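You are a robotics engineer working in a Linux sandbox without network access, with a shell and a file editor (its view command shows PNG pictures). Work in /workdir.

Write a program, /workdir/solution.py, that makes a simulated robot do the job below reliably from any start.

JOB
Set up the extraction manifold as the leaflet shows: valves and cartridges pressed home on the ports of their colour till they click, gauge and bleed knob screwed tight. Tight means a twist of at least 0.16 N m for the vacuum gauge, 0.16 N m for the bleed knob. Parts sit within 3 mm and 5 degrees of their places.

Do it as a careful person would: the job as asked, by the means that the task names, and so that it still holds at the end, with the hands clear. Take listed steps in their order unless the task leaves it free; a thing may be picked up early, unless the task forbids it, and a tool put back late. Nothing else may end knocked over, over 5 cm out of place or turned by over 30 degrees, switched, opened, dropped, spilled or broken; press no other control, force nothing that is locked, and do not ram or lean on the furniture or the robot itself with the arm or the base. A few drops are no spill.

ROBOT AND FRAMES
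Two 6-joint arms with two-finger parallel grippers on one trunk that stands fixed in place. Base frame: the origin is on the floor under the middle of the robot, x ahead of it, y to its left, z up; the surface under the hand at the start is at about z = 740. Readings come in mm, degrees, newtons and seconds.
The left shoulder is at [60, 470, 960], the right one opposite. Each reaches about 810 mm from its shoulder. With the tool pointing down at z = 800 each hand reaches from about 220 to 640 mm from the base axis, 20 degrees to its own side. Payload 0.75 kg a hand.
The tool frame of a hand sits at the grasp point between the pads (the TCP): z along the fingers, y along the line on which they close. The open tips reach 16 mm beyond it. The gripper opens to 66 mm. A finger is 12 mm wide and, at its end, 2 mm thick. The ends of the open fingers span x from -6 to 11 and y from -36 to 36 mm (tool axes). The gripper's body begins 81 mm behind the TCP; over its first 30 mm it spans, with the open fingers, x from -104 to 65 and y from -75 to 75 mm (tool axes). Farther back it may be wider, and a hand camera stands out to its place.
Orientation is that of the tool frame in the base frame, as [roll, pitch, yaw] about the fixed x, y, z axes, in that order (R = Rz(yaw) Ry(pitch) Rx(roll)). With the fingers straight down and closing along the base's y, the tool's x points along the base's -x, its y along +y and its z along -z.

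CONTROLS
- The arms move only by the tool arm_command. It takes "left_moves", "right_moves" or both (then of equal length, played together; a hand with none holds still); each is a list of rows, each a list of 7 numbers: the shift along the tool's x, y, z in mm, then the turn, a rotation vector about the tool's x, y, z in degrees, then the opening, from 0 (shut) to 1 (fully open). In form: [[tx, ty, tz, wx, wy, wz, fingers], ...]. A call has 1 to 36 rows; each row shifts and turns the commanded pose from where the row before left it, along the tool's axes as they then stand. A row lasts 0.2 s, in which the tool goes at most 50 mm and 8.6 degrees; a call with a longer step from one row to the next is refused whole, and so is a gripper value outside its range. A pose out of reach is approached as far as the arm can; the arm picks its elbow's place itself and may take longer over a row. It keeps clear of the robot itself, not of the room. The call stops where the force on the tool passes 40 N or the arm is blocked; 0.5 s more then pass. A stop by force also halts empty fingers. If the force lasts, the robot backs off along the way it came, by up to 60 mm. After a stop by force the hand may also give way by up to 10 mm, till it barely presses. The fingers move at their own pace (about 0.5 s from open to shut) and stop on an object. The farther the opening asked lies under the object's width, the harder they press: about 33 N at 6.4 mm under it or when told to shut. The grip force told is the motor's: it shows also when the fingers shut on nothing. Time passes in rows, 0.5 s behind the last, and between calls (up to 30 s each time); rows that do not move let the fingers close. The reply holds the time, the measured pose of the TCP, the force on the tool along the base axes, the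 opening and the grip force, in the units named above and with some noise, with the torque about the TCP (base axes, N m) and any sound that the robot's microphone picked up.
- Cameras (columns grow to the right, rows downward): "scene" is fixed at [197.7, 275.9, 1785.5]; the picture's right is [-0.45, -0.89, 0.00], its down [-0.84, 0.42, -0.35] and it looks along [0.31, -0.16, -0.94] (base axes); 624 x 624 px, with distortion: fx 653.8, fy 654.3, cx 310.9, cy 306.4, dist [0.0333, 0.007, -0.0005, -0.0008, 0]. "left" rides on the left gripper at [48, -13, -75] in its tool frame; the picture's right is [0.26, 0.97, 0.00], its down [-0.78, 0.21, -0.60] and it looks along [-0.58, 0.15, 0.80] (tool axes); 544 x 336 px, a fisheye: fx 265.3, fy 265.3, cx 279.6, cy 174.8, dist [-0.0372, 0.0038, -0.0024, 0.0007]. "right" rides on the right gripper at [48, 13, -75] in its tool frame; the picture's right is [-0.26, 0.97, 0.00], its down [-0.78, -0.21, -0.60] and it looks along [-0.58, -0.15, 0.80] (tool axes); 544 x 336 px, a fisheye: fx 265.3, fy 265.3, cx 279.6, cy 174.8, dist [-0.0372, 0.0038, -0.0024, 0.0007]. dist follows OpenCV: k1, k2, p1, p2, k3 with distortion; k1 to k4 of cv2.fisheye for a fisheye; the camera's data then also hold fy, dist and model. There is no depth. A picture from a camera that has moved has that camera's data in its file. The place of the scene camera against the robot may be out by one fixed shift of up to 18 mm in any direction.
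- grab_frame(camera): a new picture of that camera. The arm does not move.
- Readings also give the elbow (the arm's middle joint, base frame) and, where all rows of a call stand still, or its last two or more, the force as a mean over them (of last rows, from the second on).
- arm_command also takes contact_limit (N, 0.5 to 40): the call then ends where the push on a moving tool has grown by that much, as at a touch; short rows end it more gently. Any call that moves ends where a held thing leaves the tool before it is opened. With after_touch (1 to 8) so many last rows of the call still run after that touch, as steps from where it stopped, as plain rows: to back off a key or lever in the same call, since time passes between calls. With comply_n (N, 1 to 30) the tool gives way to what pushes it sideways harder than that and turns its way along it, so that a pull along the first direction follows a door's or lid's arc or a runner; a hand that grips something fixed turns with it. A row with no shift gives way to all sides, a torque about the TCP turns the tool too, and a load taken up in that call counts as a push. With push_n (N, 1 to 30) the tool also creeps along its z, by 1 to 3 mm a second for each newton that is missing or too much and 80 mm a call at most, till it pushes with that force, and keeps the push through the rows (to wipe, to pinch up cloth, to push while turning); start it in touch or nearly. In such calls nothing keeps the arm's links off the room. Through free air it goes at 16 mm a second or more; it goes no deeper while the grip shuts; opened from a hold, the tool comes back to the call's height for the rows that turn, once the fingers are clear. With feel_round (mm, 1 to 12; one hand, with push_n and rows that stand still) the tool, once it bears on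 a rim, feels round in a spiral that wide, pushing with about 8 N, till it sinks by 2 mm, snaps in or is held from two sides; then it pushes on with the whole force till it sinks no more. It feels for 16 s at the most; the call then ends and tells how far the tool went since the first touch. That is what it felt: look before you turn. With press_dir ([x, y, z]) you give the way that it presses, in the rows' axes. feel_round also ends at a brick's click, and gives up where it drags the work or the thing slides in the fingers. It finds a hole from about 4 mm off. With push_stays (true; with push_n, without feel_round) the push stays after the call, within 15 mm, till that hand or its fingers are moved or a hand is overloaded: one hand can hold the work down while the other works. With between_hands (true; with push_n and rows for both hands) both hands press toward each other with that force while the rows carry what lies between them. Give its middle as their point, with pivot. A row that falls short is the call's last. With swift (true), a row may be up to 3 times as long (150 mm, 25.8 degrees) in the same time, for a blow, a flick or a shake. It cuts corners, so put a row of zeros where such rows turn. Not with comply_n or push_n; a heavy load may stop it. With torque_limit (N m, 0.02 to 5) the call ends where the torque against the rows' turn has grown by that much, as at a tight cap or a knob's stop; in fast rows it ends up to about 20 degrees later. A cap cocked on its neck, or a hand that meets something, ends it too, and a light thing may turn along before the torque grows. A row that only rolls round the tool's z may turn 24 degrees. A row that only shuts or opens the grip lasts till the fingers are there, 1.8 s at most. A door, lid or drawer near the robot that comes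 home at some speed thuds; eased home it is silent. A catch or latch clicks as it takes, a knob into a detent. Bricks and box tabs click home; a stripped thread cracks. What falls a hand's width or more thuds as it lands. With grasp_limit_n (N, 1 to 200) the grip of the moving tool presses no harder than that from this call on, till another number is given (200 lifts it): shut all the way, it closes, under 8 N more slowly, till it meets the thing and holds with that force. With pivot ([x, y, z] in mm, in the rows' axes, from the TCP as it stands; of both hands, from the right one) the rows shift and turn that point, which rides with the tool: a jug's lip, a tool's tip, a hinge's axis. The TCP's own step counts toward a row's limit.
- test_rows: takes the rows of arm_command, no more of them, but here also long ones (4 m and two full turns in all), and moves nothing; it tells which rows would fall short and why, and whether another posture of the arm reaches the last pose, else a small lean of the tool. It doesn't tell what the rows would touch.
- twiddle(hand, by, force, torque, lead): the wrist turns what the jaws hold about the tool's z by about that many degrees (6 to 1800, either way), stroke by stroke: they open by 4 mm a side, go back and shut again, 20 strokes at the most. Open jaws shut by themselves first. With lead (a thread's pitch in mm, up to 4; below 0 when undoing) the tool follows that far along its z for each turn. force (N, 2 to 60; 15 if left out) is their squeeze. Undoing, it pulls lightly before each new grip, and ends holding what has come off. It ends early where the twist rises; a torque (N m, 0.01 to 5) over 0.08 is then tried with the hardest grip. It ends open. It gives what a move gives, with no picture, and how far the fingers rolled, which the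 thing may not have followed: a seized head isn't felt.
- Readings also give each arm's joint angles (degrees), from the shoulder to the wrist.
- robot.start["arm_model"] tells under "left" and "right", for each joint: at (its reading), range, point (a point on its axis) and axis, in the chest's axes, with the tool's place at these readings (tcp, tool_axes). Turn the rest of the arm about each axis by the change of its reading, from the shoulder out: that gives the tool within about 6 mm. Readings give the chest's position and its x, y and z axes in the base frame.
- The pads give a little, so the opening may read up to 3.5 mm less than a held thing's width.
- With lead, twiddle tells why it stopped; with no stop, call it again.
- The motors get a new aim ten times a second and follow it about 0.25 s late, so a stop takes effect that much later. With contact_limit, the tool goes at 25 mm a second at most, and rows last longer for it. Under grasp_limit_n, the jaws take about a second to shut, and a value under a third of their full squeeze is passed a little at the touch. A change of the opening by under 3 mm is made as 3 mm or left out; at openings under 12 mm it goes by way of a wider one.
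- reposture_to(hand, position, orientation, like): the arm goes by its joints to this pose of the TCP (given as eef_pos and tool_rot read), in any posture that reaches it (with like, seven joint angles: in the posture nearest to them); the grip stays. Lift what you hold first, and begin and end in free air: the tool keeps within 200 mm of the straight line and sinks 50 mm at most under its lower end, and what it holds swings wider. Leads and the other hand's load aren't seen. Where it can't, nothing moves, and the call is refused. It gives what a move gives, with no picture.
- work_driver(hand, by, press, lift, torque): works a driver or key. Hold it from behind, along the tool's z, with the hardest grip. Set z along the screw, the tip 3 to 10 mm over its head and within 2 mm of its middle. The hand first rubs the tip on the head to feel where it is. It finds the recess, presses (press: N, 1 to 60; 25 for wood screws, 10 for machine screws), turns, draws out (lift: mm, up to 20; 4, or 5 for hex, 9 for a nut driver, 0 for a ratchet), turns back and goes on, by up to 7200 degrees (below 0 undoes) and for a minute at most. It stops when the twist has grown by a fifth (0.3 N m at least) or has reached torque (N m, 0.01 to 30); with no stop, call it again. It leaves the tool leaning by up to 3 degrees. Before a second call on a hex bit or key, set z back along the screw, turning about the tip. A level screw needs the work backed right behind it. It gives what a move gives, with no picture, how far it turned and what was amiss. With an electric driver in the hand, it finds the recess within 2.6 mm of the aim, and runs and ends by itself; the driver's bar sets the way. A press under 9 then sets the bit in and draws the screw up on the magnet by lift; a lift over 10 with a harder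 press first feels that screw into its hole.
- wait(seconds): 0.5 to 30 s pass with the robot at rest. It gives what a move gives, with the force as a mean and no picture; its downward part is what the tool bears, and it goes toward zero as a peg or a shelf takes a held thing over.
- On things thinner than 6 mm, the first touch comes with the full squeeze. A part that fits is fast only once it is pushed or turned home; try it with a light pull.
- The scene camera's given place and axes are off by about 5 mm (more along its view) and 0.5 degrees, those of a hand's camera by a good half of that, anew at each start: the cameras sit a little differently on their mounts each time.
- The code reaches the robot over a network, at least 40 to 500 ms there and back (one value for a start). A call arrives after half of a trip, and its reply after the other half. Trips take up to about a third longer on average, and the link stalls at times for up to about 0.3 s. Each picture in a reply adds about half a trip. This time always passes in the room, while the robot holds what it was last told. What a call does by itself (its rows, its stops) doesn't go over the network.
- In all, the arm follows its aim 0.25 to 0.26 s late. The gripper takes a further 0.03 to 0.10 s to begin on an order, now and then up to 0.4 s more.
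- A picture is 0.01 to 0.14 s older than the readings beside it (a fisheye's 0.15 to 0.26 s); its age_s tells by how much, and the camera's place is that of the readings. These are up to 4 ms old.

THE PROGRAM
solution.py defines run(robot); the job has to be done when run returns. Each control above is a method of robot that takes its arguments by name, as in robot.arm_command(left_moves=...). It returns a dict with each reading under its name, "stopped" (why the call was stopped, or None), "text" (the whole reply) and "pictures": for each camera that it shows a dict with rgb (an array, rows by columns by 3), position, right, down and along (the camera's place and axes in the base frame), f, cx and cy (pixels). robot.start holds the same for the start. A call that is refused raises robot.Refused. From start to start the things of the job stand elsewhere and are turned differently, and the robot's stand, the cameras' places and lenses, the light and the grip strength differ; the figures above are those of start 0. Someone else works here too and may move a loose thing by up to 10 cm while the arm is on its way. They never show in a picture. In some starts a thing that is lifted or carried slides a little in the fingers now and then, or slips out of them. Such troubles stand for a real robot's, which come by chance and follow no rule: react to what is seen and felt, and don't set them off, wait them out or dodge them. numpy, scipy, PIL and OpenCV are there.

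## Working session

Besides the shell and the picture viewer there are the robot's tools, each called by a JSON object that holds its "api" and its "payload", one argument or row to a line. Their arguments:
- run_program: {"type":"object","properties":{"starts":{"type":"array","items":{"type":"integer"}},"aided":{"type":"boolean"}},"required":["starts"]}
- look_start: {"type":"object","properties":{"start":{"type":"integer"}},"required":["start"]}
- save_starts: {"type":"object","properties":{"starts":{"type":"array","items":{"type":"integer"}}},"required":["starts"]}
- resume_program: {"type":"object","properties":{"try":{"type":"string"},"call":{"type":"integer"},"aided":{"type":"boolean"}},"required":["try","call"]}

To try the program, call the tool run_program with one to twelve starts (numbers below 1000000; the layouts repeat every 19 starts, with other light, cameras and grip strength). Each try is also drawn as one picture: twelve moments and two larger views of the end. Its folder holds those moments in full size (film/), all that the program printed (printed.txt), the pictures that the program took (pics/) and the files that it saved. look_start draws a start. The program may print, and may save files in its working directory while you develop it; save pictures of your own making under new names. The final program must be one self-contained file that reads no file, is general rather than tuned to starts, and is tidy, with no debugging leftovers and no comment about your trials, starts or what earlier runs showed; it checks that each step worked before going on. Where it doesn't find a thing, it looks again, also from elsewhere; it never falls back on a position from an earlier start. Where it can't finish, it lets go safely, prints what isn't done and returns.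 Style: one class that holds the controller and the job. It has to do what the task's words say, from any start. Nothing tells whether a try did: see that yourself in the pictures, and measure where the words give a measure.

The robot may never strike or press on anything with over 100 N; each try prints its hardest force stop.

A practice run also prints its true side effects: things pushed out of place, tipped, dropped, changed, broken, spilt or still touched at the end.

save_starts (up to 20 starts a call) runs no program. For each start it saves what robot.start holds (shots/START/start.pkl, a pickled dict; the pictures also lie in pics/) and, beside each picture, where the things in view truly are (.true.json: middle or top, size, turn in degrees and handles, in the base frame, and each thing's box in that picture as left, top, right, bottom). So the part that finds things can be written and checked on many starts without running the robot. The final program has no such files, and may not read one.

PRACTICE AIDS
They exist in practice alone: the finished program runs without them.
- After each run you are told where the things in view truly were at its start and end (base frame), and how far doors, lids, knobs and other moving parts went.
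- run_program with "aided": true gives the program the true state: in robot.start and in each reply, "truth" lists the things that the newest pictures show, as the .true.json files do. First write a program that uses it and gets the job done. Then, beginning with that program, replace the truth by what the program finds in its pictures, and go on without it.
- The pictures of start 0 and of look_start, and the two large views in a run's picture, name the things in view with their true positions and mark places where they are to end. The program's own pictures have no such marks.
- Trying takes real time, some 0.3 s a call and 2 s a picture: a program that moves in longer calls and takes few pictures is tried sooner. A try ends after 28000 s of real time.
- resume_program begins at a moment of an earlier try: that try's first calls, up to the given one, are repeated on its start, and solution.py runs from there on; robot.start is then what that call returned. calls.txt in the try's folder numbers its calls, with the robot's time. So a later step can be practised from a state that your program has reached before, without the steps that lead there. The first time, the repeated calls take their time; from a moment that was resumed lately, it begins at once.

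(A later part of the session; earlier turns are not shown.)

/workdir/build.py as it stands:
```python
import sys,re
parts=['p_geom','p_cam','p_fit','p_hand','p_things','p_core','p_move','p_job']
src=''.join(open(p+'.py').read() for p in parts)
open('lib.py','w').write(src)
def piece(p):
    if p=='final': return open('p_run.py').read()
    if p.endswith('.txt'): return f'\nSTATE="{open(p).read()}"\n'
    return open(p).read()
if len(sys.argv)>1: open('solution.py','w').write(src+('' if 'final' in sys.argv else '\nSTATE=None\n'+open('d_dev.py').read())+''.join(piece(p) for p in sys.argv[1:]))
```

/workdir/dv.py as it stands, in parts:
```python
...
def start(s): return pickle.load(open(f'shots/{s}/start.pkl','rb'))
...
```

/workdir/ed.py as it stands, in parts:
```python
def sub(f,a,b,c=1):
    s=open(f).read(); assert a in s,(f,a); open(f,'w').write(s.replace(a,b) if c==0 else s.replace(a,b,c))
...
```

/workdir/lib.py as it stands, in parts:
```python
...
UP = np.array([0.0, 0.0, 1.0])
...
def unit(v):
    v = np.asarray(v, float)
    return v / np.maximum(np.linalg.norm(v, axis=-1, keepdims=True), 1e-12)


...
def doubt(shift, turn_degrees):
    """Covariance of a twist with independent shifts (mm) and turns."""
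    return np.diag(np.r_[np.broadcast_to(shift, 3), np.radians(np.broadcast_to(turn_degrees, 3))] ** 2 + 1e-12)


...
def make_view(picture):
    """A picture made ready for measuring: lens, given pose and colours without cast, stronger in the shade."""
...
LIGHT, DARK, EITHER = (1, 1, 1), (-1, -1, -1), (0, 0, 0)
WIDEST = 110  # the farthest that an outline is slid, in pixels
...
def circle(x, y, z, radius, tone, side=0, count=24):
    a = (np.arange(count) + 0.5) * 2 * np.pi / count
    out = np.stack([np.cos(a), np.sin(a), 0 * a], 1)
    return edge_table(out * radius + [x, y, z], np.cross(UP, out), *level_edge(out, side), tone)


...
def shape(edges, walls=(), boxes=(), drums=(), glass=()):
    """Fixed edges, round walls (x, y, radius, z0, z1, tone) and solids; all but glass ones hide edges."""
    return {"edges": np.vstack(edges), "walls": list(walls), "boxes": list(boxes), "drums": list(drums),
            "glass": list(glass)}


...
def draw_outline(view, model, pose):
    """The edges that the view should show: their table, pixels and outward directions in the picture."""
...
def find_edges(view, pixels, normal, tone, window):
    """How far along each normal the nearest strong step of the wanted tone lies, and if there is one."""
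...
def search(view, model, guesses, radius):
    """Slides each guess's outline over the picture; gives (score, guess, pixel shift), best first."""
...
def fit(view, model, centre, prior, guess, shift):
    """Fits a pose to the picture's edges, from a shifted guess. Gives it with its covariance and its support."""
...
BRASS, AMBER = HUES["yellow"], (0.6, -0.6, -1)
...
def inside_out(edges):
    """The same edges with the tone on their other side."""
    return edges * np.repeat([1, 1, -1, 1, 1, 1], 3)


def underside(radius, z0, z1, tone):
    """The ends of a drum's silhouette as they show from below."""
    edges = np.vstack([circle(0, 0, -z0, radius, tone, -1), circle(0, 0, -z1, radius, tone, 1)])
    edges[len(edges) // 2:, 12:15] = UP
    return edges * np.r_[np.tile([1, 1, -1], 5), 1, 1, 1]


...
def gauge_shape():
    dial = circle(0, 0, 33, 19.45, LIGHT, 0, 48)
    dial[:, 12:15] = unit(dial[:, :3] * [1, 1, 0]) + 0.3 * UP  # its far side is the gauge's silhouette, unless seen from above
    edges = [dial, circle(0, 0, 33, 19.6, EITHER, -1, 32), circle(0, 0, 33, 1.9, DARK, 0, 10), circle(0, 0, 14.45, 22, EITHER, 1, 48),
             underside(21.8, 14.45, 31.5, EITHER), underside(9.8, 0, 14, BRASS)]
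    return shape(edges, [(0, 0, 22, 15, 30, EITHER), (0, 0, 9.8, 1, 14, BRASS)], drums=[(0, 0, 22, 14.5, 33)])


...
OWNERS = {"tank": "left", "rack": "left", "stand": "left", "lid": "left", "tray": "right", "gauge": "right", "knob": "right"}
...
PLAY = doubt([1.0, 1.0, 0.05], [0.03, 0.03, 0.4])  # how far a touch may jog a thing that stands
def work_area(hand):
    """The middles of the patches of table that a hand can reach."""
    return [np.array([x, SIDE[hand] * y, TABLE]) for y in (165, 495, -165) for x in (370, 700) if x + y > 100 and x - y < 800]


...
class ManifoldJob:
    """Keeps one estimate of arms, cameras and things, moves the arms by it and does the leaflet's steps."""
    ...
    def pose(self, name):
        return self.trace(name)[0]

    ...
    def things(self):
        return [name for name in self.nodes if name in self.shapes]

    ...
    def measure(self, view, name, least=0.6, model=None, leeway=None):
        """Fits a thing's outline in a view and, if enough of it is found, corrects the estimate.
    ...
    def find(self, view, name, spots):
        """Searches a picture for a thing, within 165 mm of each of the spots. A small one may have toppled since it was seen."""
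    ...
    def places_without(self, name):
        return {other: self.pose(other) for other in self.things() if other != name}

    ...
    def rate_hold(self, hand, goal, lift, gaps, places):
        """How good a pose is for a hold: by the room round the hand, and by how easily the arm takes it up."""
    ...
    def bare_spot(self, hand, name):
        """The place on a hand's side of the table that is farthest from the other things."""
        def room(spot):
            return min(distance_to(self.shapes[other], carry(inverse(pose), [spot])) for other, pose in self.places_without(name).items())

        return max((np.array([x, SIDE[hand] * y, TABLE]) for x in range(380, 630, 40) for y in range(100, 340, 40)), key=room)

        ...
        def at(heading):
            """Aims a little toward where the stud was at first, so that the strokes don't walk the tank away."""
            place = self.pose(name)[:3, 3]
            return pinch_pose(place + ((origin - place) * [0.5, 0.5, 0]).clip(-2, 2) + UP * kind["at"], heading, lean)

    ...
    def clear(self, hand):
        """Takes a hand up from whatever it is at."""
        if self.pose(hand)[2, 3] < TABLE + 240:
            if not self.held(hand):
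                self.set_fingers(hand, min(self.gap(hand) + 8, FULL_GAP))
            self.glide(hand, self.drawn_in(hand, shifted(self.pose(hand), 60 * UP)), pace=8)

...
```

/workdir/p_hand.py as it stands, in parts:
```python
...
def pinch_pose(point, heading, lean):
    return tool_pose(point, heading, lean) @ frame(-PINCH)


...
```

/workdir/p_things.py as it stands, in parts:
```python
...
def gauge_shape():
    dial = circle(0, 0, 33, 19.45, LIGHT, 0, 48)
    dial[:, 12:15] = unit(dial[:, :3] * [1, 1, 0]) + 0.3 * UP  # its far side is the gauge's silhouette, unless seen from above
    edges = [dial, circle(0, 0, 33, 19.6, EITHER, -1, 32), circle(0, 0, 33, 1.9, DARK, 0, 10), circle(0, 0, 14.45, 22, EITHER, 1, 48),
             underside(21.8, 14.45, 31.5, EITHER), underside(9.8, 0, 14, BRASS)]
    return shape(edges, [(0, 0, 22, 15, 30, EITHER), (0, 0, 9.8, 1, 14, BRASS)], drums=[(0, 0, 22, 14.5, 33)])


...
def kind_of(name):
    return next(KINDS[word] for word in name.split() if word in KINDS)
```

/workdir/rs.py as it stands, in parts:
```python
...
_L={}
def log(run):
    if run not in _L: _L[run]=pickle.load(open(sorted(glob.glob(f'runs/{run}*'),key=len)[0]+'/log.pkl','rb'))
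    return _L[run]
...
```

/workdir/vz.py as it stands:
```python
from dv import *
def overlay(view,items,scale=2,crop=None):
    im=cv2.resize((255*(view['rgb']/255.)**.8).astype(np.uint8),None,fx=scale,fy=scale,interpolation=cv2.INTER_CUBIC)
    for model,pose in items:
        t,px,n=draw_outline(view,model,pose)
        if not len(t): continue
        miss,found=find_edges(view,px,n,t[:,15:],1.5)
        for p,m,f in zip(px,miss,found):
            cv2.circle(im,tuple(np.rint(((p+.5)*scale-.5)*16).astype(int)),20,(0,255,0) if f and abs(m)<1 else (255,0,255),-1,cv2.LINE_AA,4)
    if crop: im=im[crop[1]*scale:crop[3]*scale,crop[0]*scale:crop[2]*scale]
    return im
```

```bash
cd /workdir && cat p_cam.py p_fit.py
```

```text
# ---------------------------------------------------------------- pictures

def make_view(picture):
    """A picture made ready for measuring: lens, given pose and colours without cast, stronger in the shade."""
    rgb = picture["rgb"].astype(np.float32)
    light = rgb.mean(2)
    plain = (light > np.percentile(light, 60)) & (np.ptp(rgb, axis=2) < 0.35 * light) & (light < 250)
    grey = np.median(rgb[plain], 0) if plain.sum() > 500 else rgb.mean((0, 1)) + 1
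    axes = square_up(np.stack([picture["right"], picture["down"], picture["along"]], 1))
    image = rgb / grey.astype(np.float32)
    level = image.mean(2, keepdims=True)
    return {"image": level + (image - level) * 0.6 / level.clip(0.3, 0.6), "rgb": picture["rgb"],
            "pose": frame(picture["position"], axes), "fisheye": picture.get("model") == "fisheye",
            "f": np.array([picture["f"], picture.get("fy", picture["f"])]),
            "centre": np.array([picture["cx"], picture["cy"]]),
            "dist": np.array(picture.get("dist", np.zeros(5)), float),
            "free": np.ones(light.shape, bool)}


def lit_area(rgb):
    """The part of a picture that the lens fills."""
    mask = np.zeros(rgb.shape[:2], np.uint8)
    cv2.fillConvexPoly(mask, cv2.convexHull(cv2.findNonZero(np.uint8(cv2.blur(rgb.max(2), (5, 5)) > 12))), 1)
    return cv2.erode(mask, np.ones((7, 7), np.uint8)) > 0


def changes(before, after):
    """Where two pictures of a fixed camera differ, and a margin round that."""
    difference = np.abs(cv2.GaussianBlur(after - before, (0, 0), 2.0)).max(2)
    return cv2.dilate(np.uint8(difference > max(0.03, 4 * np.median(difference))), np.ones((17, 17), np.uint8)) > 0


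def project(view, points):
    """Pixels of points given in the camera's frame."""
    xy, z, k = points[..., :2], points[..., 2:], view["dist"]
    if view["fisheye"]:
        r = np.maximum(np.linalg.norm(xy, axis=-1, keepdims=True), 1e-9)
        a = np.arctan2(r, z)
        a2 = np.minimum(a * a, 2.5)
        flat = xy / r * a * (1 + a2 * (k[0] + a2 * (k[1] + a2 * (k[2] + a2 * k[3]))))
    else:
        p = xy / np.maximum(z, 1e-3)
        x, y = p[..., 0], p[..., 1]
        r2 = np.minimum(x * x + y * y, 3.0)
        flat = p * (1 + r2 * (k[0] + r2 * (k[1] + r2 * k[4])))[..., None] + np.stack(
            [2 * k[2] * x * y + k[3] * (r2 + 2 * x * x), k[2] * (r2 + 2 * y * y) + 2 * k[3] * x * y], -1)
    return flat * view["f"] + view["centre"]


def sight(view, pixels):
    """Unit rays, in the camera's frame, through pixels."""
    flat = (np.asarray(pixels, float) - view["centre"]) / view["f"]
    guess = flat.copy()
    for _ in range(8):
        if view["fisheye"]:
            a = np.maximum(np.linalg.norm(guess, axis=-1, keepdims=True), 1e-9)
            rays = np.concatenate([guess / a * np.sin(a), np.cos(a)], -1)
        else:
            rays = unit(np.concatenate([guess, np.ones_like(guess[..., :1])], -1))
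        guess += flat - (project(view, rays) - view["centre"]) / view["f"]
    return rays


def sample(image, pixels):
    shape = pixels.shape[:-1]
    flat = pixels.reshape(-1, 2).astype(np.float32)
    grid = np.zeros((-(-max(len(flat), 1) // 1024) * 1024, 2), np.float32)
    grid[:len(flat)] = flat
    values = cv2.remap(image, grid.reshape(-1, 1024, 2), None, cv2.INTER_LINEAR, borderMode=cv2.BORDER_REPLICATE)
    return values.reshape(len(grid), -1)[:len(flat)].reshape(shape + image.shape[2:])


def is_free(view, pixels):
    rows, columns = view["free"].shape
    u, v = np.rint(pixels[..., 0]).astype(int), np.rint(pixels[..., 1]).astype(int)
    inside = (u > 1) & (u < columns - 2) & (v > 1) & (v < rows - 2)
    return inside & view["free"][np.clip(v, 0, rows - 1), np.clip(u, 0, columns - 1)]


def plumb_view(view, spot, size=340, scale=1.3):
    """The part of a picture round a spot, as a plain camera in the same place would show it that looks straight down."""
    pose = frame(view["pose"][:3, 3], np.diag([1.0, -1.0, -1.0]))
    x, y, z = carry(inverse(pose), spot)
    centre = size / 2 - np.array([x, y]) / scale
    rays = np.dstack([*((np.indices((size, size))[::-1].T - centre) * scale).T, np.full((size, size), z)])
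    pixels = project(view, rays @ pose[:3, :3].T @ view["pose"][:3, :3])
    return {"image": sample(view["image"], pixels), "free": is_free(view, pixels), "pose": pose, "fisheye": False,
            "f": np.full(2, z / scale), "centre": centre, "dist": np.zeros(5)}


# ---------------------------------------------------------------- outlines and their fit to a picture
# An outline is a table of edge points. Columns: place, tangent, outward direction, the normals of two
# faces that must both look at the camera, and the colour step from outside to inside ("tone").

LIGHT, DARK, EITHER = (1, 1, 1), (-1, -1, -1), (0, 0, 0)
WIDEST = 110  # the farthest that an outline is slid, in pixels
SWELL = np.array([0.3, 0.75])  # by how many pixels blur may make a grey or a coloured thing look larger or smaller


def edge_table(place, tangent, outward, first, second, tone):
    return np.hstack(np.broadcast_arrays(place, unit(tangent), unit(outward), first, second, unit(tone)))


def stroke(a, b, outward, first, second, tone, step=5.0):
    a, b = np.array(a, float), np.array(b, float)
    count = max(2, int(np.linalg.norm(b - a) / step + 0.37))
    return edge_table(a + np.outer((np.arange(count) + 0.5) / count, b - a), b - a, outward, first, second, tone)


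def level_edge(out, side):
    """Outward direction and facing normals of a level edge: any (0), near the camera (1) or far from it (-1)."""
    return (out - 3 * UP, out, out) if side > 0 else (out - side * UP, UP, -out if side else UP)


def circle(x, y, z, radius, tone, side=0, count=24):
    a = (np.arange(count) + 0.5) * 2 * np.pi / count
    out = np.stack([np.cos(a), np.sin(a), 0 * a], 1)
    return edge_table(out * radius + [x, y, z], np.cross(UP, out), *level_edge(out, side), tone)


def oblong(x0, x1, y0, y1, z, tone, side=0, step=5.0):
    corners = np.array([[x0, y0, z], [x1, y0, z], [x1, y1, z], [x0, y1, z]], float)
    return np.vstack([stroke(a, b, *level_edge(unit(np.cross(b - a, UP)), side), tone, step)
                      for a, b in zip(corners, np.roll(corners, -1, 0))])


def posts(x0, x1, y0, y1, z0, z1, tone, step=5.0):
    """The upright edges of a box, where they are part of its silhouette."""
    parts = []
    for x, nx in ((x0, np.array([-1.0, 0, 0])), (x1, np.array([1.0, 0, 0]))):
        for y, ny in ((y0, np.array([0, -1.0, 0])), (y1, np.array([0, 1.0, 0]))):
            parts += [stroke([x, y, z0], [x, y, z1], nx + ny, s * nx, -s * ny, tone, step) for s in (1, -1)]
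    return np.vstack(parts)


def shape(edges, walls=(), boxes=(), drums=(), glass=()):
    """Fixed edges, round walls (x, y, radius, z0, z1, tone) and solids; all but glass ones hide edges."""
    return {"edges": np.vstack(edges), "walls": list(walls), "boxes": list(boxes), "drums": list(drums),
            "glass": list(glass)}


def joined(model, parts):
    """A model with upright parts (model, place) standing in it."""
    whole = {key: list(value) for key, value in model.items()}
    whole["edges"] = np.vstack([model["edges"]] + [part["edges"] + np.r_[at, np.zeros(15)] for part, at in parts])
    for part, (x, y, z) in parts:
        for key in ("walls", "drums"):
            whole[key] += [(a + x, b + y, r, z0 + z, z1 + z, *rest) for a, b, r, z0, z1, *rest in part[key]]
        whole["boxes"] += [tuple(np.array(box) + np.repeat([x, y, z], 2)) for box in part["boxes"]]
    return whole


def hidden(model, eye, points):
    """Which points lie behind one of the model's solids."""
    way = points - eye
    way = np.where(np.abs(way) < 1e-6, 1e-6, way)
    end = 1 - 1.0 / np.linalg.norm(way, axis=1)
    behind = np.zeros(len(points), bool)
    for box in model["boxes"]:
        low, high = (np.array(box[0::2]) + 0.2 - eye) / way, (np.array(box[1::2]) - 0.2 - eye) / way
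        behind |= np.minimum(low, high).max(1).clip(0) < np.minimum(np.maximum(low, high).min(1), end)
    for x, y, radius, z0, z1 in model["drums"]:
        off = eye[:2] - [x, y]
        a, b = (way[:, :2] ** 2).sum(1), way[:, :2] @ off
        root = np.sqrt(np.maximum(b * b - a * (off @ off - (radius - 0.3) ** 2), 0))
        low, high = (z0 + 0.2 - eye[2]) / way[:, 2], (z1 - 0.2 - eye[2]) / way[:, 2]
        enter = np.maximum((-b - root) / a, np.minimum(low, high)).clip(0)
        behind |= enter < np.minimum(np.minimum((-b + root) / a, np.maximum(low, high)), end)
    return behind


def visible_edges(model, eye):
    parts = [model["edges"]]
    for x, y, radius, z0, z1, tone in model["walls"]:
        off = eye[:2] - [x, y]
        distance = np.linalg.norm(off)
        if distance > 1.3 * radius:
            for sign in (1, -1):
                a = np.arctan2(off[1], off[0]) + sign * np.arccos(radius / distance)
                out = np.array([np.cos(a), np.sin(a), 0])
                foot, face = out * radius + [x, y, 0], np.append(unit(off), 0)
                parts.append(stroke(foot + UP * z0, foot + UP * z1, out, face, face, tone, 2.0))
    table = np.vstack(parts)
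    to_eye = unit(eye - table[:, :3])
    table = table[((to_eye * table[:, 9:12]).sum(1) > 0.02) & ((to_eye * table[:, 12:15]).sum(1) > 0.02)]
    return table[~hidden(model, eye, table[:, :3])]


def draw_outline(view, model, pose):
    """The edges that the view should show: their table, pixels and outward directions in the picture."""
    to_camera = inverse(view["pose"]) @ pose
    table = visible_edges(model, inverse(to_camera)[:3, 3])
    pixels, along, out = (project(view, carry(to_camera, table[:, :3] + 0.2 * way))
                          for way in (0, table[:, 3:6], table[:, 6:9]))
    normal = unit((along - pixels)[:, ::-1] * [1, -1])
    normal *= np.sign((normal * (out - pixels)).sum(1))[:, None]
    keep = is_free(view, pixels)
    return table[keep], pixels[keep], normal[keep]


def find_edges(view, pixels, normal, tone, window):
    """How far along each normal the nearest strong step of the wanted tone lies, and if there is one."""
    steps = np.arange(-window - 1.5, window + 1.6, 0.5)
    line = pixels[:, None] + steps[:, None] * normal[:, None]
    across = normal[:, None, ::-1] * [1, -1]
    either = ~tone.any(1, keepdims=True)
    level = np.einsum("nkc,nc->nk", sum(sample(view["image"], line + s * across) for s in (-1, 0, 1)) / 3, tone + either * unit(LIGHT))
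    drop = level[:, :-4] - level[:, 4:]
    drop = np.where(either, np.abs(drop), drop)
    mid, at = drop[:, 1:-1], steps[3:-3]
    peak = (mid >= drop[:, :-2]) & (mid >= drop[:, 2:]) & (mid > 0.035) & is_free(view, line[:, 3:-3])
    merit = np.where(peak, np.sqrt(np.abs(mid)) * np.exp(-(at / (window + 0.5)) ** 2), 0)
    best, rows = merit.argmax(1), np.arange(len(pixels))
    before, top, after = drop[rows, best], drop[rows, best + 1], drop[rows, best + 2]
    return at[best] + 0.25 * (after - before) / np.maximum(2 * top - before - after, 1e-6), merit.max(1) > 0


def pixel_rates(view, pose, points):
    """Change of each point's pixel for a twist of the pose round its origin (n x 2 x 6)."""
    to_camera, world = inverse(view["pose"]), carry(pose, points)
    pixels = project(view, carry(to_camera, world))
    slide = np.stack([project(view, carry(to_camera, world + 0.05 * way)) - pixels for way in np.eye(3)], 2) / 0.05
    return np.concatenate([slide, np.cross((world - pose[:3, 3])[:, None], slide)], 2)


def agreement(view, tone, way):
    """A padded map of how well each pixel's surroundings show a step of this tone in one of 16 directions."""
    maps = view.setdefault("maps", {})
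    if tone not in maps:
        dy, dx = np.gradient(cv2.GaussianBlur(view["image"] @ np.float32(tone if any(tone) else unit(LIGHT)), (0, 0), 1.0))
        weight = view["free"] / (np.hypot(dx, dy) + 0.012)
        maps[tone] = dx * weight, dy * weight
    if (tone, way) not in maps:
        angle = way * np.pi / 8
        agree = (-maps[tone][0] * np.cos(angle) - maps[tone][1] * np.sin(angle)).clip(0 if any(tone) else -1)
        maps[tone, way] = np.pad((255 * agree ** 4).astype(np.uint16), WIDEST)
    return maps[tone, way]


def search(view, model, guesses, radius):
    """Slides each guess's outline over the picture; gives (score, guess, pixel shift), best first."""
    results, radius = [], int(min(radius, WIDEST))
    for guess in guesses:
        table, pixels, normal = draw_outline(view, model, guess)
        if len(table) < 8:
            continue
        total = np.zeros((2 * radius + 1, 2 * radius + 1), np.uint16)
        chosen = np.unique(np.linspace(0, len(table) - 1, 150).astype(int))
        ways = np.rint(np.arctan2(normal[chosen, 1], normal[chosen, 0]) * 8 / np.pi).astype(int) % 16
        corners = np.rint(pixels[chosen]).astype(int) + WIDEST - radius
        for tone, way, (u, v) in zip(table[chosen, 15:].tolist(), ways.tolist(), corners.tolist()):
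            total += agreement(view, tuple(tone), way)[v:v + 2 * radius + 1, u:u + 2 * radius + 1]
        v, u = np.unravel_index(total.argmax(), total.shape)
        results.append((total[v, u] / 255 / (len(chosen) + 12), guess, np.array([u, v], float) - radius))
    return sorted(results, key=lambda result: -result[0])


def fit(view, model, centre, prior, guess, shift):
    """Fits a pose to the picture's edges, from a shifted guess. Gives it with its covariance and its support."""
    pose, hold = guess, np.linalg.inv(prior)
    table, pixels, _ = draw_outline(view, model, guess)
    for _ in range(3):
        rates = pixel_rates(view, pose, table[:, :3]).reshape(-1, 6)
        miss = (pixels + shift - project(view, carry(inverse(view["pose"]) @ pose, table[:, :3]))).ravel()
        trust = 3.0 / (len(table) + 1)
        step = np.linalg.solve(trust * rates.T @ rates + hold, trust * rates.T @ miss + hold @ gap_between(pose, centre))
        pose = twisted(pose, step, pose[:3, 3])
    firm, swell = np.pad(hold, (0, 2)) + np.diag(np.r_[np.zeros(6), SWELL ** -2]), np.zeros(2)
    for window in (6, 5, 4, 3, 2, 1.5, 1.5):
        table, pixels, normal = draw_outline(view, model, pose)
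        if len(table) < 8:
            return None
        grey = np.ptp(table[:, 15:], axis=1) == 0
        rates = np.c_[np.einsum("nk,nkj->nj", normal, pixel_rates(view, pose, table[:, :3])), grey, ~grey]
        miss, found = find_edges(view, pixels + normal * (rates[:, 6:] @ swell)[:, None], normal, table[:, 15:], window)
        back, step = np.r_[gap_between(pose, centre), -swell], np.zeros(8)
        for scale in (window / 2, window / 3, window / 4):
            weight = found / (1 + ((miss - rates @ step) / max(scale, 0.6)) ** 2) ** 2 / max(scale, 1.2) ** 2
            evidence = rates.T @ (rates * weight[:, None])
            step = np.linalg.solve(evidence + firm, rates.T @ (weight * miss) + firm @ back)
        pose, swell = twisted(pose, step[:6], pose[:3, 3]), (swell + step[6:]).clip(-2 * SWELL, 2 * SWELL)
    good, away = found & (np.abs(miss - rates @ step) < 1.0), gap_between(pose, centre)
    return {"pose": pose, "doubt": np.linalg.inv(evidence + firm)[:6, :6], "share": good.mean(), "count": int(good.sum()),
            "surprise": away @ hold @ away}


def merit(one, strictness=0.5):
    return one["count"] * one["share"] - strictness * one["surprise"]


def best_fit(fits):
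    return max(filter(None, fits), key=merit, default=None)


def locate(view, model, centre, prior):
    """Tries the shapes that the outline may have under the prior, and fits the most promising ones."""
    points = draw_outline(view, model, centre)[0][:, :3]
    if len(points) < 8:
        return None
    root = np.linalg.cholesky(prior)
    moves = pixel_rates(view, centre, points) @ root
    _, sizes, ways = np.linalg.svd((moves - moves.mean(0)).reshape(-1, 6) / np.sqrt(len(points)), full_matrices=False)
    pitch = 2.5
    while np.prod(2 * np.rint(2.5 * sizes / pitch) + 1) > 300:
        pitch *= 1.15
    grids = [np.arange(-n, n + 1) * pitch / max(size, 1e-6) for size, n in zip(sizes, np.rint(2.5 * sizes / pitch))]
    guesses = [twisted(centre, root @ ways.T @ sigmas, centre[:3, 3])
               for sigmas in itertools.product(*grids) if np.linalg.norm(sigmas) < 3.6]
    ranked = search(view, model, guesses, 3.2 * np.linalg.norm(moves.mean(0), 2) + 2)
    return best_fit(fit(view, model, centre, prior, guess, shift)
                    for _, guess, shift in ranked[:4] + [(0, centre, np.zeros(2))])
```

```bash
cd /workdir && cat t57.py | head -30; cat rs.py; grep -l "slipped out" runs/0[2-4]*/printed.txt; for f in $(grep -l "slipped out" runs/0[3-4]*/printed.txt); do echo $f; grep -E "^pick|slipped out" $f | tail -4; done
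```

```text
# find + plans on all layouts
from rs import *
import json
from multiprocessing import Pool
class R: pass
def job(s):
    r=R(); r.start=pickle.load(open(f'shots/{s}/start.pkl','rb')); j=ManifoldJob(r); v=make_view(r.start['pictures']['scene']); v['camera']='scene camera'
    T=json.load(open(glob.glob(f'shots/{s}/pics/*scene*.true.json')[0])); T=T if isinstance(T,list) else T['things']
    out=[]
    for name,hand in OWNERS.items():
        ok=j.find(v,name,work_area(hand)); k={'gauge':'vacuum gauge','knob':'bleed knob','lid':'manifold lid','rack':'vial rack'}.get(name); t=[t for t in T if t['name']==k]
        e=np.linalg.norm(j.pose(name)[:2,3]-t[0]['centre'][:2]) if t and name in j.nodes else 0
        if not ok or e>20: out.append(f'{name}: {ok} {e:.0f} intruth={bool(t)}')
    return j,out
def f(s):
    j,out=job(s)
    for name in ('knob','gauge'):
        if name in j.nodes and 'tank' in j.nodes:
            try: h=j.plan('right',name,j.pose('tank')@frame(np.append(STUDS[name][:2],THREAD_TOP)),kind_of(name)['entry']); out.append(f"{name} at {h['at']} lean {h['lean']} from {h['from']:.0f} ease {h['ease']:.1f} sc {h['score']:.1f}")
            except Trouble as t: out.append(str(t))
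    return s,out
if __name__=='__main__':
    with Pool(2) as p:
        for s,o in p.imap(f,range(19)): print(s,' | '.join(o),flush=True)
# reload the job's state at a shot
import pickle,zlib,glob,sys,time
import numpy as np
from lib import *
np.set_printoptions(precision=2,suppress=True,linewidth=200)
_L={}
def log(run):
    if run not in _L: _L[run]=pickle.load(open(sorted(glob.glob(f'runs/{run}*'),key=len)[0]+'/log.pkl','rb'))
    return _L[run]
def unpack(view):
    v=dict(view); v.pop('maps',None)
    if v['rgb'].ndim<3:
        v['rgb']=cv2.imdecode(v['rgb'],1)
        for k in ('free','lens'):
            if k in v: v[k]=np.unpackbits(v[k])[:v['rgb'].size//3].reshape(v['rgb'].shape[:2])>0
    return v
def at(run,n):
    x=[s for s in log(run)['shots'] if s['n']==n][0]
    j=ManifoldJob.__new__(ManifoldJob); j.__dict__.update(pickle.loads(zlib.decompress(x['state']))); j.shapes,j.packed=kit()
    v=unpack(x['view']); v['image']=make_view(dict(rgb=v['rgb'],right=[1,0,0],down=[0,1,0],along=[0,0,1],position=[0,0,0],f=1,cx=0,cy=0))['image']
    return j,v,x
runs/040_start15/printed.txt
runs/042_start105/printed.txt
runs/040_start15/printed.txt
    raise Trouble(f"the {name} slipped out of the fingers")
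<run_path>.Trouble: the gauge slipped out of the fingers
runs/042_start105/printed.txt
pick gauge 90 -12 [-67.9 -34.7  64.7]
pick gauge -44.95393236038019 28 [ -1.1  -1.  100. ]
Trouble: the gauge slipped out of the fingers.
pick gauge 300 140 [  -0.3    0.2 -100. ]
```

```bash
cd /workdir && python3 show.py 042_start105 348 350 358 361 363 371 s=0.9 c=3
```

```text
(no output)
```

View /workdir/v/a.png

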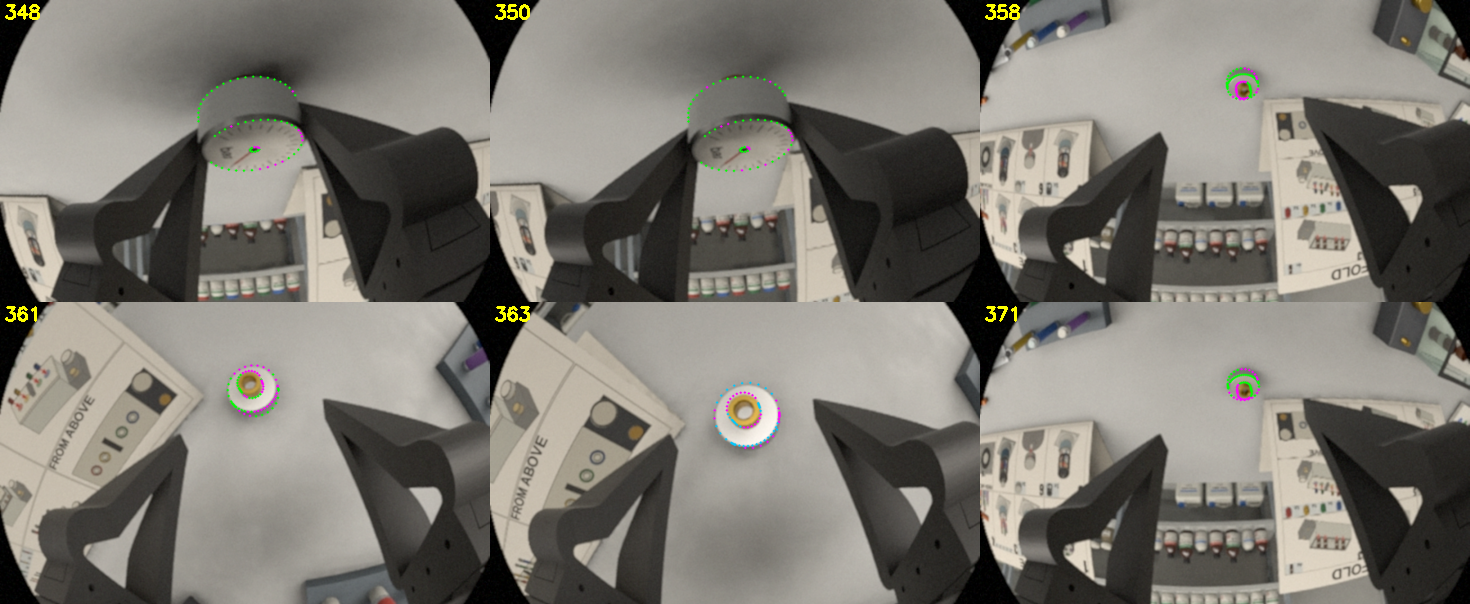

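```bash
cd /workdir && cat > t71.py <<'E'
from rs import *
for run,a,b in (('042_start105',340,353),):
    for n,k,kw,r in log(run)['calls']:
        if a<=n<=b and k!='grab_frame':
            T=[t for t in r.get('truth',[]) if t['name']=='vacuum gauge']
            print(n,len(kw.get('right_moves',[])),{x:y for x,y in kw.items() if 'moves' not in x},r['time'],r['right_eef_pos'],r['right_tool_rot'],r['right_finger_gap'],r['right_grasp_force'],r['right_contact_force'],[(t['centre'],t['tilt']) for t in T])
            if n==351: print(r['text'][:600]); print(np.array(kw['right_moves'])[:9])
E
python3 t71.py; grep -nE "pick|Trouble|left the tool|MARK" runs/040_start15/printed.txt | cut -c1-150
cat > t72.py <<'E'
from rs import *
import resource
class R: pass
r=R(); r.start=pickle.load(open(f'shots/12/start.pkl','rb')); j=ManifoldJob(r); v=make_view(r.start['pictures']['scene']); v['camera']='scene camera'
print('base',resource.getrusage(0).ru_maxrss//1024)
for name,hand in OWNERS.items():
    t=time.process_time(); ok=j.find(v,name,work_area(hand)); print(name,ok,resource.getrusage(0).ru_maxrss//1024,'MB',round(time.process_time()-t,1),'s',j.pose(name)[:3,3])
E
python3 t72.py
```

```text
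341 4 {} 958.7 [624.7, -286.5, 780.1] [-175.9, 31.6, -157.8] 52.6 0.0 [6.3, 2.7, -0.8] [([627.0, -295.0, 757.0], 0)]
342 4 {} 960.6 [623.8, -286.4, 779.5] [-175.8, 31.4, -157.7] 52.6 0.0 [1.1, 1.1, -1.2] [([627.0, -295.0, 757.0], 0)]
343 3 {} 962.2 [622.8, -286.6, 779.1] [-175.7, 31.1, -157.4] 52.6 0.1 [-3.1, -0.6, -1.2] [([627.0, -295.0, 757.0], 0)]
344 3 {} 963.8 [623.8, -288.8, 779.3] [-175.2, 31.1, -157.6] 52.6 0.0 [-1.4, -1.1, -0.4] [([627.0, -295.0, 757.0], 0)]
345 3 {} 965.5 [623.1, -286.4, 779.5] [-175.8, 31.2, -157.4] 52.6 0.2 [1.1, 0.3, -0.6] [([627.0, -295.0, 757.0], 0)]
346 3 {} 967.0 [623.3, -286.8, 779.6] [-175.7, 31.2, -157.4] 52.6 0.0 [3.1, 1.1, -1.2] [([627.0, -295.0, 757.0], 0)]
347 1 {'grasp_limit_n': 200} 969.0 [623.6, -287.5, 779.6] [-175.5, 31.2, -157.6] 42.1 33.1 [0.7, -0.5, 0.0] [([627.0, -296.0, 757.0], 0)]
349 8 {} 972.5 [623.0, -288.1, 795.6] [-175.2, 30.9, -157.7] 42.1 33.2 [2.5, -0.4, -2.7] [([627.0, -297.0, 772.0], 1)]
351 21 {} 976.3 [623.7, -288.2, 904.7] [-174.5, 31.2, -157.4] 0.0 25.4 [1.2, 0.2, 0.7] [([693.0, -280.0, 756.0], 180)]
time: 976.3
left_eef_pos: [126.4, 658.5, 1030.1]
left_tool_rot: [178.7, -0.5, -111.8]
left_contact_force: [-0.1, -0.7, -0.3]
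left_wrist_torque: [-0.03, 0.0, 0.01]
left_finger_gap: 65.5
left_grasp_force: 0.1
left_joint angles: [-69.2, -29.9, 0.0, 123.7, -1.4, 86.7, -1.0]
left_elbow: [25.0, 379.2, 1249.9]
right_eef_pos: [623.7, -288.2, 904.7]
right_tool_rot: [-174.5, 31.2, -157.4]
right_contact_force: [1.2, 0.2, 0.7]
right_wrist_torque: [-0.02, 0.24, -0.04]
right_finger_gap: 0.0
right_grasp_force: 25.4
right_joint angles: [19.1, 31.8, 0.0, 79.5, -6.0, 37.5, 1.8]
right_elbow: [257.2, -402.0, 1184
[[ -9.72  -0.57  -7.05   0.25  -1.17  -0.08   0.  ]
 [ -5.56  -0.97  -9.19   0.06   0.     0.02   0.  ]
 [-10.68  -1.74 -17.79   0.1    0.02   0.03   0.  ]
 [-13.67  -2.37 -22.78   0.14   0.03   0.05   0.  ]
 [-13.65  -2.49 -22.77   0.14   0.03   0.07   0.  ]
 [-10.65  -2.06 -17.78   0.11   0.02   0.07   0.  ]
 [ -5.46  -1.18  -9.13   0.06   0.01   0.05   0.  ]
 [ 12.27  12.03  17.72  -0.84   2.12  -1.18   0.  ]
 [ -2.02  15.18  -0.06  -1.12  -0.02  -1.63   0.  ]]
352 1 {} 978.0 [623.9, -288.3, 904.7] [-174.5, 31.3, -157.4] 8.2 0.0 [3.4, 1.4, 0.3] [([693.0, -280.0, 756.0], 180)]
353 15 {} 982.0 [622.9, -288.9, 957.5] [-174.6, 30.6, -157.8] 8.2 0.0 [-6.5, -2.8, -4.2] [([693.0, -280.0, 756.0], 180)]
12:== MARK surveyed call 13 t=23.3
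21:   [29] t=84.0 stopped=stopped in row 6 (right hand): the held thing left the tool; the commanded pose is now the measured one []
33:    raise Trouble(f"the {name} slipped out of the fingers")
34:<run_path>.Trouble: the gauge slipped out of the fingers
36:== MARK end call 29 t=84.0
base 109
tank True 228 MB 5.4 s [540.75  69.67 740.01]Traceback (most recent call last):
  File "/workdir/t72.py", line 7, in <module>
    t=time.process_time(); ok=j.find(v,name,work_area(hand)); print(name,ok,resource.getrusage(0).ru_maxrss//1024,'MB',round(time.process_time()-t,1),'s',j.pose(name)[:3,3])
                                                                                                                                                          ~~~~~~^^^^^^
  File "/workdir/lib.py", line 774, in pose
    return self.trace(name)[0]
           ~~~~~~~~~~^^^^^^
  File "/workdir/lib.py", line 760, in trace
    node = self.nodes[name]
           ~~~~~~~~~~^^^^^^
KeyError: 'rack'
```

```bash
cd /workdir && cat ed.py && cp p_fit.py old/p_fit_c10.py && cp lib.py lib_prev.py && python3 - <<'E'
from ed import *
s=open('p_fit.py').read()
a=s.index('def agreement('); b=s.index('def fit(')
new='''def search(view, model, guesses, radius):
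    """Slides each guess's outline over the picture; gives (score, guess, pixel shift), best first."""
    results, radius = [], int(min(radius, WIDEST))

    @functools.cache
    def slopes(tone):
        dy, dx = np.gradient(cv2.GaussianBlur(view["image"] @ np.float32(tone if any(tone) else unit(LIGHT)), (0, 0), 1.0))
        weight = view["free"] / (np.hypot(dx, dy) + 0.012)
        return dx * weight, dy * weight

    @functools.cache
    def agreement(tone, way):
        """A padded map of how well each pixel's surroundings show a step of this tone in one of 16 directions."""
        (dx, dy), angle = slopes(tone), way * np.pi / 8
        agree = cv2.addWeighted(dx, -np.cos(angle), dy, -np.sin(angle), 0).clip(0 if any(tone) else -1)
        return np.pad(np.uint8(255 * np.square(np.square(agree))), radius)

    for guess in guesses:
        table, pixels, normal = draw_outline(view, model, guess)
        if len(table) < 8:
            continue
        total = np.zeros((2 * radius + 1, 2 * radius + 1), np.uint16)
        chosen = np.unique(np.linspace(0, len(table) - 1, 150).astype(int))
        ways = np.rint(np.arctan2(normal[chosen, 1], normal[chosen, 0]) * 8 / np.pi).astype(int) % 16
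        for tone, way, (u, v) in zip(table[chosen, 15:].tolist(), ways.tolist(), np.rint(pixels[chosen]).astype(int).tolist()):
            total += agreement(tuple(tone), way)[v:v + 2 * radius + 1, u:u + 2 * radius + 1]
        v, u = np.unravel_index(total.argmax(), total.shape)
        results.append((total[v, u] / 255 / (len(chosen) + 12), guess, np.array([u, v], float) - radius))
    return sorted(results, key=lambda result: -result[0])


'''
open('p_fit.py','w').write(s[:a]+new+s[b:])
E
python3 build.py && python3 t72.py && cat > t73.py <<'E'
import sys,time,importlib
import rs
from rs import *
import lib_prev
t=[0,0]; d=[]
for n in [s['n'] for s in log('042_start17')['shots']][5::12]:
    out=[]
    for i,L in enumerate((lib_prev,sys.modules['lib'])):
        j,v,x=at('042_start17',n); j.__class__=L.ManifoldJob
        t0=time.process_time()
        for name,*_ in x['items']:
            if name in j.shapes: j.measure(v,name,leeway=2*PLAY); 
        t[i]+=time.process_time()-t0; out.append(np.array([j.pose(k)[:3,3] for k in j.things()]))
    d.append(np.abs(out[0]-out[1]).max())
print(t,np.max(d),len(d))
E
python3 t73.py
```

```text
def sub(f,a,b,c=1):
    s=open(f).read(); assert a in s,(f,a); open(f,'w').write(s.replace(a,b) if c==0 else s.replace(a,b,c))
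def cut(f,a,b,new):
    s=open(f).read(); i=s.index(a); k=s.index(b,i) if b else len(s); open(f,'w').write(s[:i]+new+s[k:])
base 257 240
tank True [ 0 37] MB 18.6 s [538.59  73.91 740.01]
rack True [ 0 37] MB 6.2 s [458.28 359.65 740.  ]
stand True [ 0 37] MB 12.7 s [599.03 314.26 739.99]
lid True [ 0 69] MB 14.9 s [746.87 364.33 740.  ]
tray True [ 0 70] MB 38.8 s [ 402.64 -216.43  739.98]
gauge True [ 0 70] MB 0.8 s [ 576.77 -216.26  740.  ]
knob True [ 0 70] MB 0.6 s [ 721.36 -279.84  740.  ]
[6.094360241999999, 4.2604226340000055] 0.0 21
```

```bash
cd /workdir && python3 show.py 042_start105 358 361 363 s=3.2 c=3 raw=1 crop=220,50,330,160; cp v/a.png v/b.png;  python3 show.py 042_start105 358 361 363 s=3.2 c=3 crop=220,50,330,160; python3 -c "
import cv2,numpy as np
cv2.imwrite('v/a.png',np.vstack([cv2.imread('v/b.png'),cv2.imread('v/a.png')]))"
```

```text
(no output)
```

View /workdir/v/a.png

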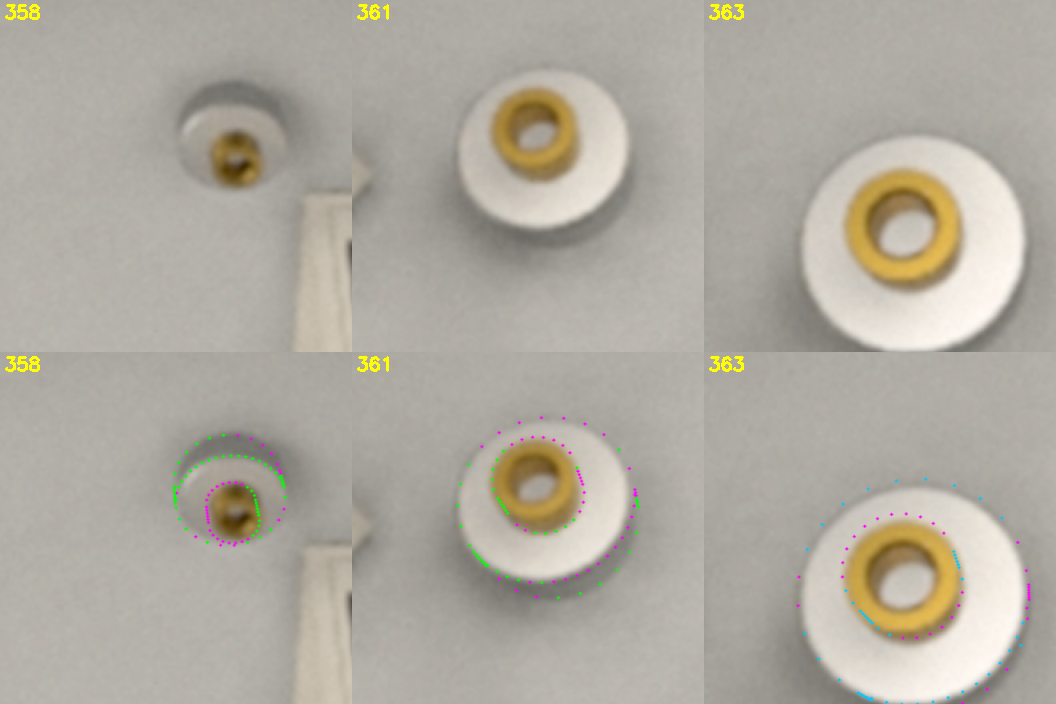

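```bash
cd /workdir && cat > t74.py <<'E'
from rs import *
import rs,lib
cases=[]
for d in sorted(glob.glob('runs/04[01]_*'))+['runs/042_start105']:
    run=d.split('/')[1]
    try: L=log(run)
    except Exception: continue
    for s in L['shots']:
        if s['view']['fisheye'] and any(i[0]=='gauge' for i in s['items']):
            j,v,x=at(run,s['n'])
            if 'gauge' in j.nodes and j.nodes['gauge']['parent'] is None and 'gauge' not in j.lost:
                T=[t for t in s['truth'] if t['name']=='vacuum gauge']
                it=[i for i in s['items'] if i[0]=='gauge'][0]
                pose=j.pose(v['camera'])@it[2]; v['pose']=j.pose(v['camera'])
                tilt=np.degrees(np.arccos(pose[2,2].clip(-1,1)))
                if T and abs(T[0]['tilt']-tilt)<10 and (tilt>30 or s['n']%3==0): cases.append((run,s['n'],int(round(tilt/10)*10),v,pose))
    rs._L.clear()
print([(c[2]) for c in cases]); pickle.dump(cases,open('gcases.pkl','wb'))
E
python3 t74.py; cat > t75.py <<'E'
from rs import *
cases=pickle.load(open('gcases.pkl','rb'))
def model(rs_,rd,zd,ru):
    return {'stem end':shape([underside(rs_,0,14,BRASS)[:]]),'stem wall':shape([circle(0,0,0,1,DARK)[:1]],[(0,0,rs_,1,14,BRASS)],drums=[(0,0,22,14.5,33)]),
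            'under':shape([underside(ru,zd,31.5,EITHER)[:24]],drums=[(0,0,9.5,0,14.5)]),'rim':shape([underside(ru,zd,31.5,EITHER)[24:]],drums=[(0,0,22,14.5,31)]),
            'bore':shape([inside_out(underside(5.2,0,14,BRASS)[:24])])}
from collections import defaultdict
R=defaultdict(list)
for run,n,tilt,v,pose in cases:
    f=fit(v,gauge_shape(),pose,doubt([3,3,1],1.0),pose,np.zeros(2)); p=f['pose']; mm=np.linalg.norm(p[:3,3]-v['pose'][:3,3])/265
    R[tilt,'share'].append(f['share'])
    for k,m in model(9.8,0,14.45,21.8).items():
        m['drums']=m['drums'] or [(0,0,22,14.5,33)]
        t,px,nn=draw_outline(v,m,p)
        if len(t)<5: continue
        miss,found=find_edges(v,px,nn,t[:,15:],2.5)
        if found.sum()>3: R[tilt,k].append(np.median(miss[found])*mm)
for k in sorted(R): print(k,len(R[k]),np.percentile(R[k],[10,50,90]))
E
python3 t75.py
```

```text
[0, 50, 50, 50, 50, 0, 0, 50, 50, 50, 50, 0, 0, 0, 0, 50, 50, 50, 50, 0, 0, 0, 0, 50, 0, 50, 50, 50, 50, 0, 0, 0, 50, 50, 50, 50, 0, 0, 0, 50, 50, 50, 50, 0, 0, 0, 50, 50, 50, 50, 0, 0, 50, 50, 50, 50, 0, 0, 50, 50, 50, 50, 0, 0, 50, 50, 50, 50, 0, 180, 180]
(0, 'share') 28 [0.83 0.92 0.98]
(50, 'share') 41 [0.81 0.92 0.97]
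(50, 'stem wall') 1 [-0.17 -0.17 -0.17]
(180, 'bore') 2 [-0.2   0.25  0.69]
(180, 'rim') 2 [-0.76 -0.38 -0.  ]
(180, 'share') 2 [0.56 0.57 0.57]
(180, 'stem end') 2 [-0.83 -0.72 -0.61]
(180, 'stem wall') 2 [-0.42 -0.13  0.15]
(180, 'under') 2 [-0.58 -0.54 -0.49]
```

```bash
cd /workdir && python3 - <<'E'
from ed import *
sub('p_things.py','underside(21.8, 14.45, 31.5, EITHER), underside(9.8, 0, 14, BRASS)]','underside(21.3, 14.45, 31.5, EITHER), underside(9.2, 0, 14, BRASS)]')
sub('p_things.py','(0, 0, 9.8, 1, 14, BRASS)], drums=[(0, 0, 22, 14.5, 33)])','(0, 0, 9.2, 1, 14, BRASS)], drums=[(0, 0, 22, 14.5, 33), (0, 0, 9.2, 0, 14)])')
E
python3 build.py; python3 t75.py | grep share; cat p_hand.py | sed -n 1,200p; cat > t76.py <<'E'
from rs import *
for n in (358,371):
    j,v,x=at('042_start105',n); j.lost=set(); print(j.find(v,'gauge',[j.pose('gauge')[:3,3]]), j.pose('gauge')[:3,3], j.pose('gauge')[:3,2], j.bare_spot('right','gauge'))
    hand,name='right','gauge'
    kind, source, spot, places = kind_of(name), j.pose(name), j.bare_spot(hand, name), j.places_without(name)
    gaps = (kind["width"], kind["width"] + kind["spare"])
    grips = [(j.rate_hold(hand, source @ pinch_pose(UP * kind["at"], side, lean), 20, gaps, places) - 0.04 * abs(lean - 20), side, lean)
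                 for side in range(0, 360, 10) for lean in range(-28, 200, 8)]
    print([(round(a,1),b,c) for a,b,c in sorted(grips)[::-1] if a>-50])
E
python3 t76.py
```

```text
(0, 'share') 28 [0.83 0.92 0.98]
(50, 'share') 41 [0.8  0.92 0.96]
(180, 'share') 2 [0.59 0.6  0.61]


# ---------------------------------------------------------------- the gripper (tool frame; y counts outward from a pad)

FULL_GAP = 66.0
PINCH = np.array([3.5, 0.0, 11.0])
FINGER = [[(0.5, 0, 17), (8.7, 0, 17), (0.5, 2.7, 17), (8.2, 2.7, 17), (-20.2, 5.1, -36), (20, 4.5, -30),
           (15, 16, -15), (-14, 19, -25), (18, 20, -30)],
          [(-20.2, 5.1, -36), (20, 4.5, -30), (18, 20, -30), (-14, 19, -25), (-33, 8, -56), (30, 6, -46),
           (30, 24, -47), (-33, 26, -56), (32, 7, -55), (32, 25, -56), (26, 5, -39), (26, 22, -41)],
          [(x, y, z) for x in (-21, 21) for y in (6, 32) for z in (-56, -81)]]
BODY = [(-30, 30, -75, 75, -125, -81), (-104, -30, -26, 26, -135, -81), (35, 68, -30, 30, -100, -66),
        (-38, 38, -38, 38, -215, -125)]
HOUSING = {"boxes": BODY, "drums": [], "glass": []}


def finger_points(points, side, gap):
    return (np.array(points, float) + [0, gap / 2, 0]) * [1, side, 1]


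def finger_outline(gap):
    edges = []
    for side in (1, -1):
        a, b, c, d, e, f = finger_points([(8.69, 0.1, 17), (0.49, 0.1, 17), (-2.53, 0.33, 14), (-20.16, 5.1, -36),
                                          (8.64, 2.64, 15), (14.49, 15.13, -14)], side, gap)
        inner, front = np.array([0, -side, 0.1]), np.array([1, 0, -1.0])
        edges += [stroke(a, b, [0, -side, 1], inner, inner, DARK, 1.5),
                  stroke(c, d, [-1, -side, 0], inner, inner, DARK, 2.5),
                  stroke(e, f, [1, side, 1], front, front, DARK, 2.0)]
    return shape(edges)


def blank_out(view, points, margin=2):
    """Takes the convex hull of points (camera frame) out of the view's usable area."""
    mask = np.zeros(view["free"].shape, np.uint8)
    hull = cv2.convexHull(np.rint(project(view, points).clip(-2000, 2000)).astype(np.int32))
    cv2.fillConvexPoly(mask, hull, 1)
    cv2.polylines(mask, [hull], True, 1, 2 * margin + 1)
    view["free"] = view["free"] & (mask == 0)
    view.pop("maps", None)


def hull_points(corners, pitch):
    """Points along all lines between the corners."""
    corners = np.array(corners, float)
    lines = [np.linspace(a, b, 2 + int(np.linalg.norm(b - a) / pitch)) for a, b in itertools.combinations(corners, 2)]
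    points = np.vstack(lines)
    return points[np.unique(np.rint(points / pitch), axis=0, return_index=True)[1]]


def box_corners(box):
    return list(itertools.product(box[0:2], box[2:4], box[4:6]))


FINGER_CLOUD = np.vstack([np.vstack([piece, hull_points(piece, pitch)]) for piece, pitch in zip(FINGER, (5, 10, 14))])
BODY_CLOUD = np.vstack([np.vstack([box_corners(box), hull_points(box_corners(box), 22)]) for box in BODY])


@functools.cache
def hand_points(gaps):
    return np.vstack([finger_points(FINGER_CLOUD, side, gap) for side in (1, -1) for gap in gaps] + [BODY_CLOUD])


def distance_to(model, points):
    """The least distance from points (in the model's frame) to its solids; below zero inside."""
    beyond = [np.abs(points - np.reshape(box, (3, 2)).mean(1)) - np.diff(np.reshape(box, (3, 2)))[:, 0] / 2
              for box in model["boxes"] + model["glass"]]
    beyond += [np.stack([np.hypot(points[:, 0] - x, points[:, 1] - y) - radius,
                         np.abs(points[:, 2] - (z0 + z1) / 2) - (z1 - z0) / 2], 1) for x, y, radius, z0, z1 in model["drums"]]
    return min((np.linalg.norm(out.clip(0), axis=1) + np.minimum(out.max(1), 0)).min() for out in beyond)


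def solid_corners(model):
    return ([box_corners(box) for box in model["boxes"] + model["glass"]]
            + [np.vstack([circle(x, y, z, radius, DARK)[:, :3] for z in heights]) for x, y, radius, *heights in model["drums"]])


def tips_of(model):
    """Points on a thing that could poke between the hand's points."""
    return np.vstack([model["edges"][::2, :3], *[(x, y, top) for x, y, _, _, top in model["drums"]]])


def height_of(model):
    return max(solid[-1] for solid in model["boxes"] + model["drums"] + model["glass"])


def pinch_pose(point, heading, lean):
    return tool_pose(point, heading, lean) @ frame(-PINCH)


def backed_off(goal, height):
    """A pose that much higher, from which the hand's camera sees what the goal pinches."""
    up = unit(UP - goal[:3, 1] * goal[2, 1])
    return shifted(goal, up * height + (goal[:3, 2] / (goal[:3, 2] @ up) - up) * max(height - 35, 0))
True [ 689.95 -284.74  773.  ] [-0. -0. -1.] [ 620. -300.  740.]
[(np.float64(-5.7), 30, 140), (np.float64(-6.6), 290, 140), (np.float64(-7.1), 30, 148), (np.float64(-34.8), 290, 132), (np.float64(-35.4), 30, 132)]
True [ 689.1  -285.49  773.  ] [-0. -0. -1.] [ 620. -300.  740.]
[(np.float64(-5.8), 340, 140), (np.float64(-6.3), 80, 140), (np.float64(-7.1), 340, 148), (np.float64(-33.9), 340, 132), (np.float64(-36.7), 80, 132)]
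```

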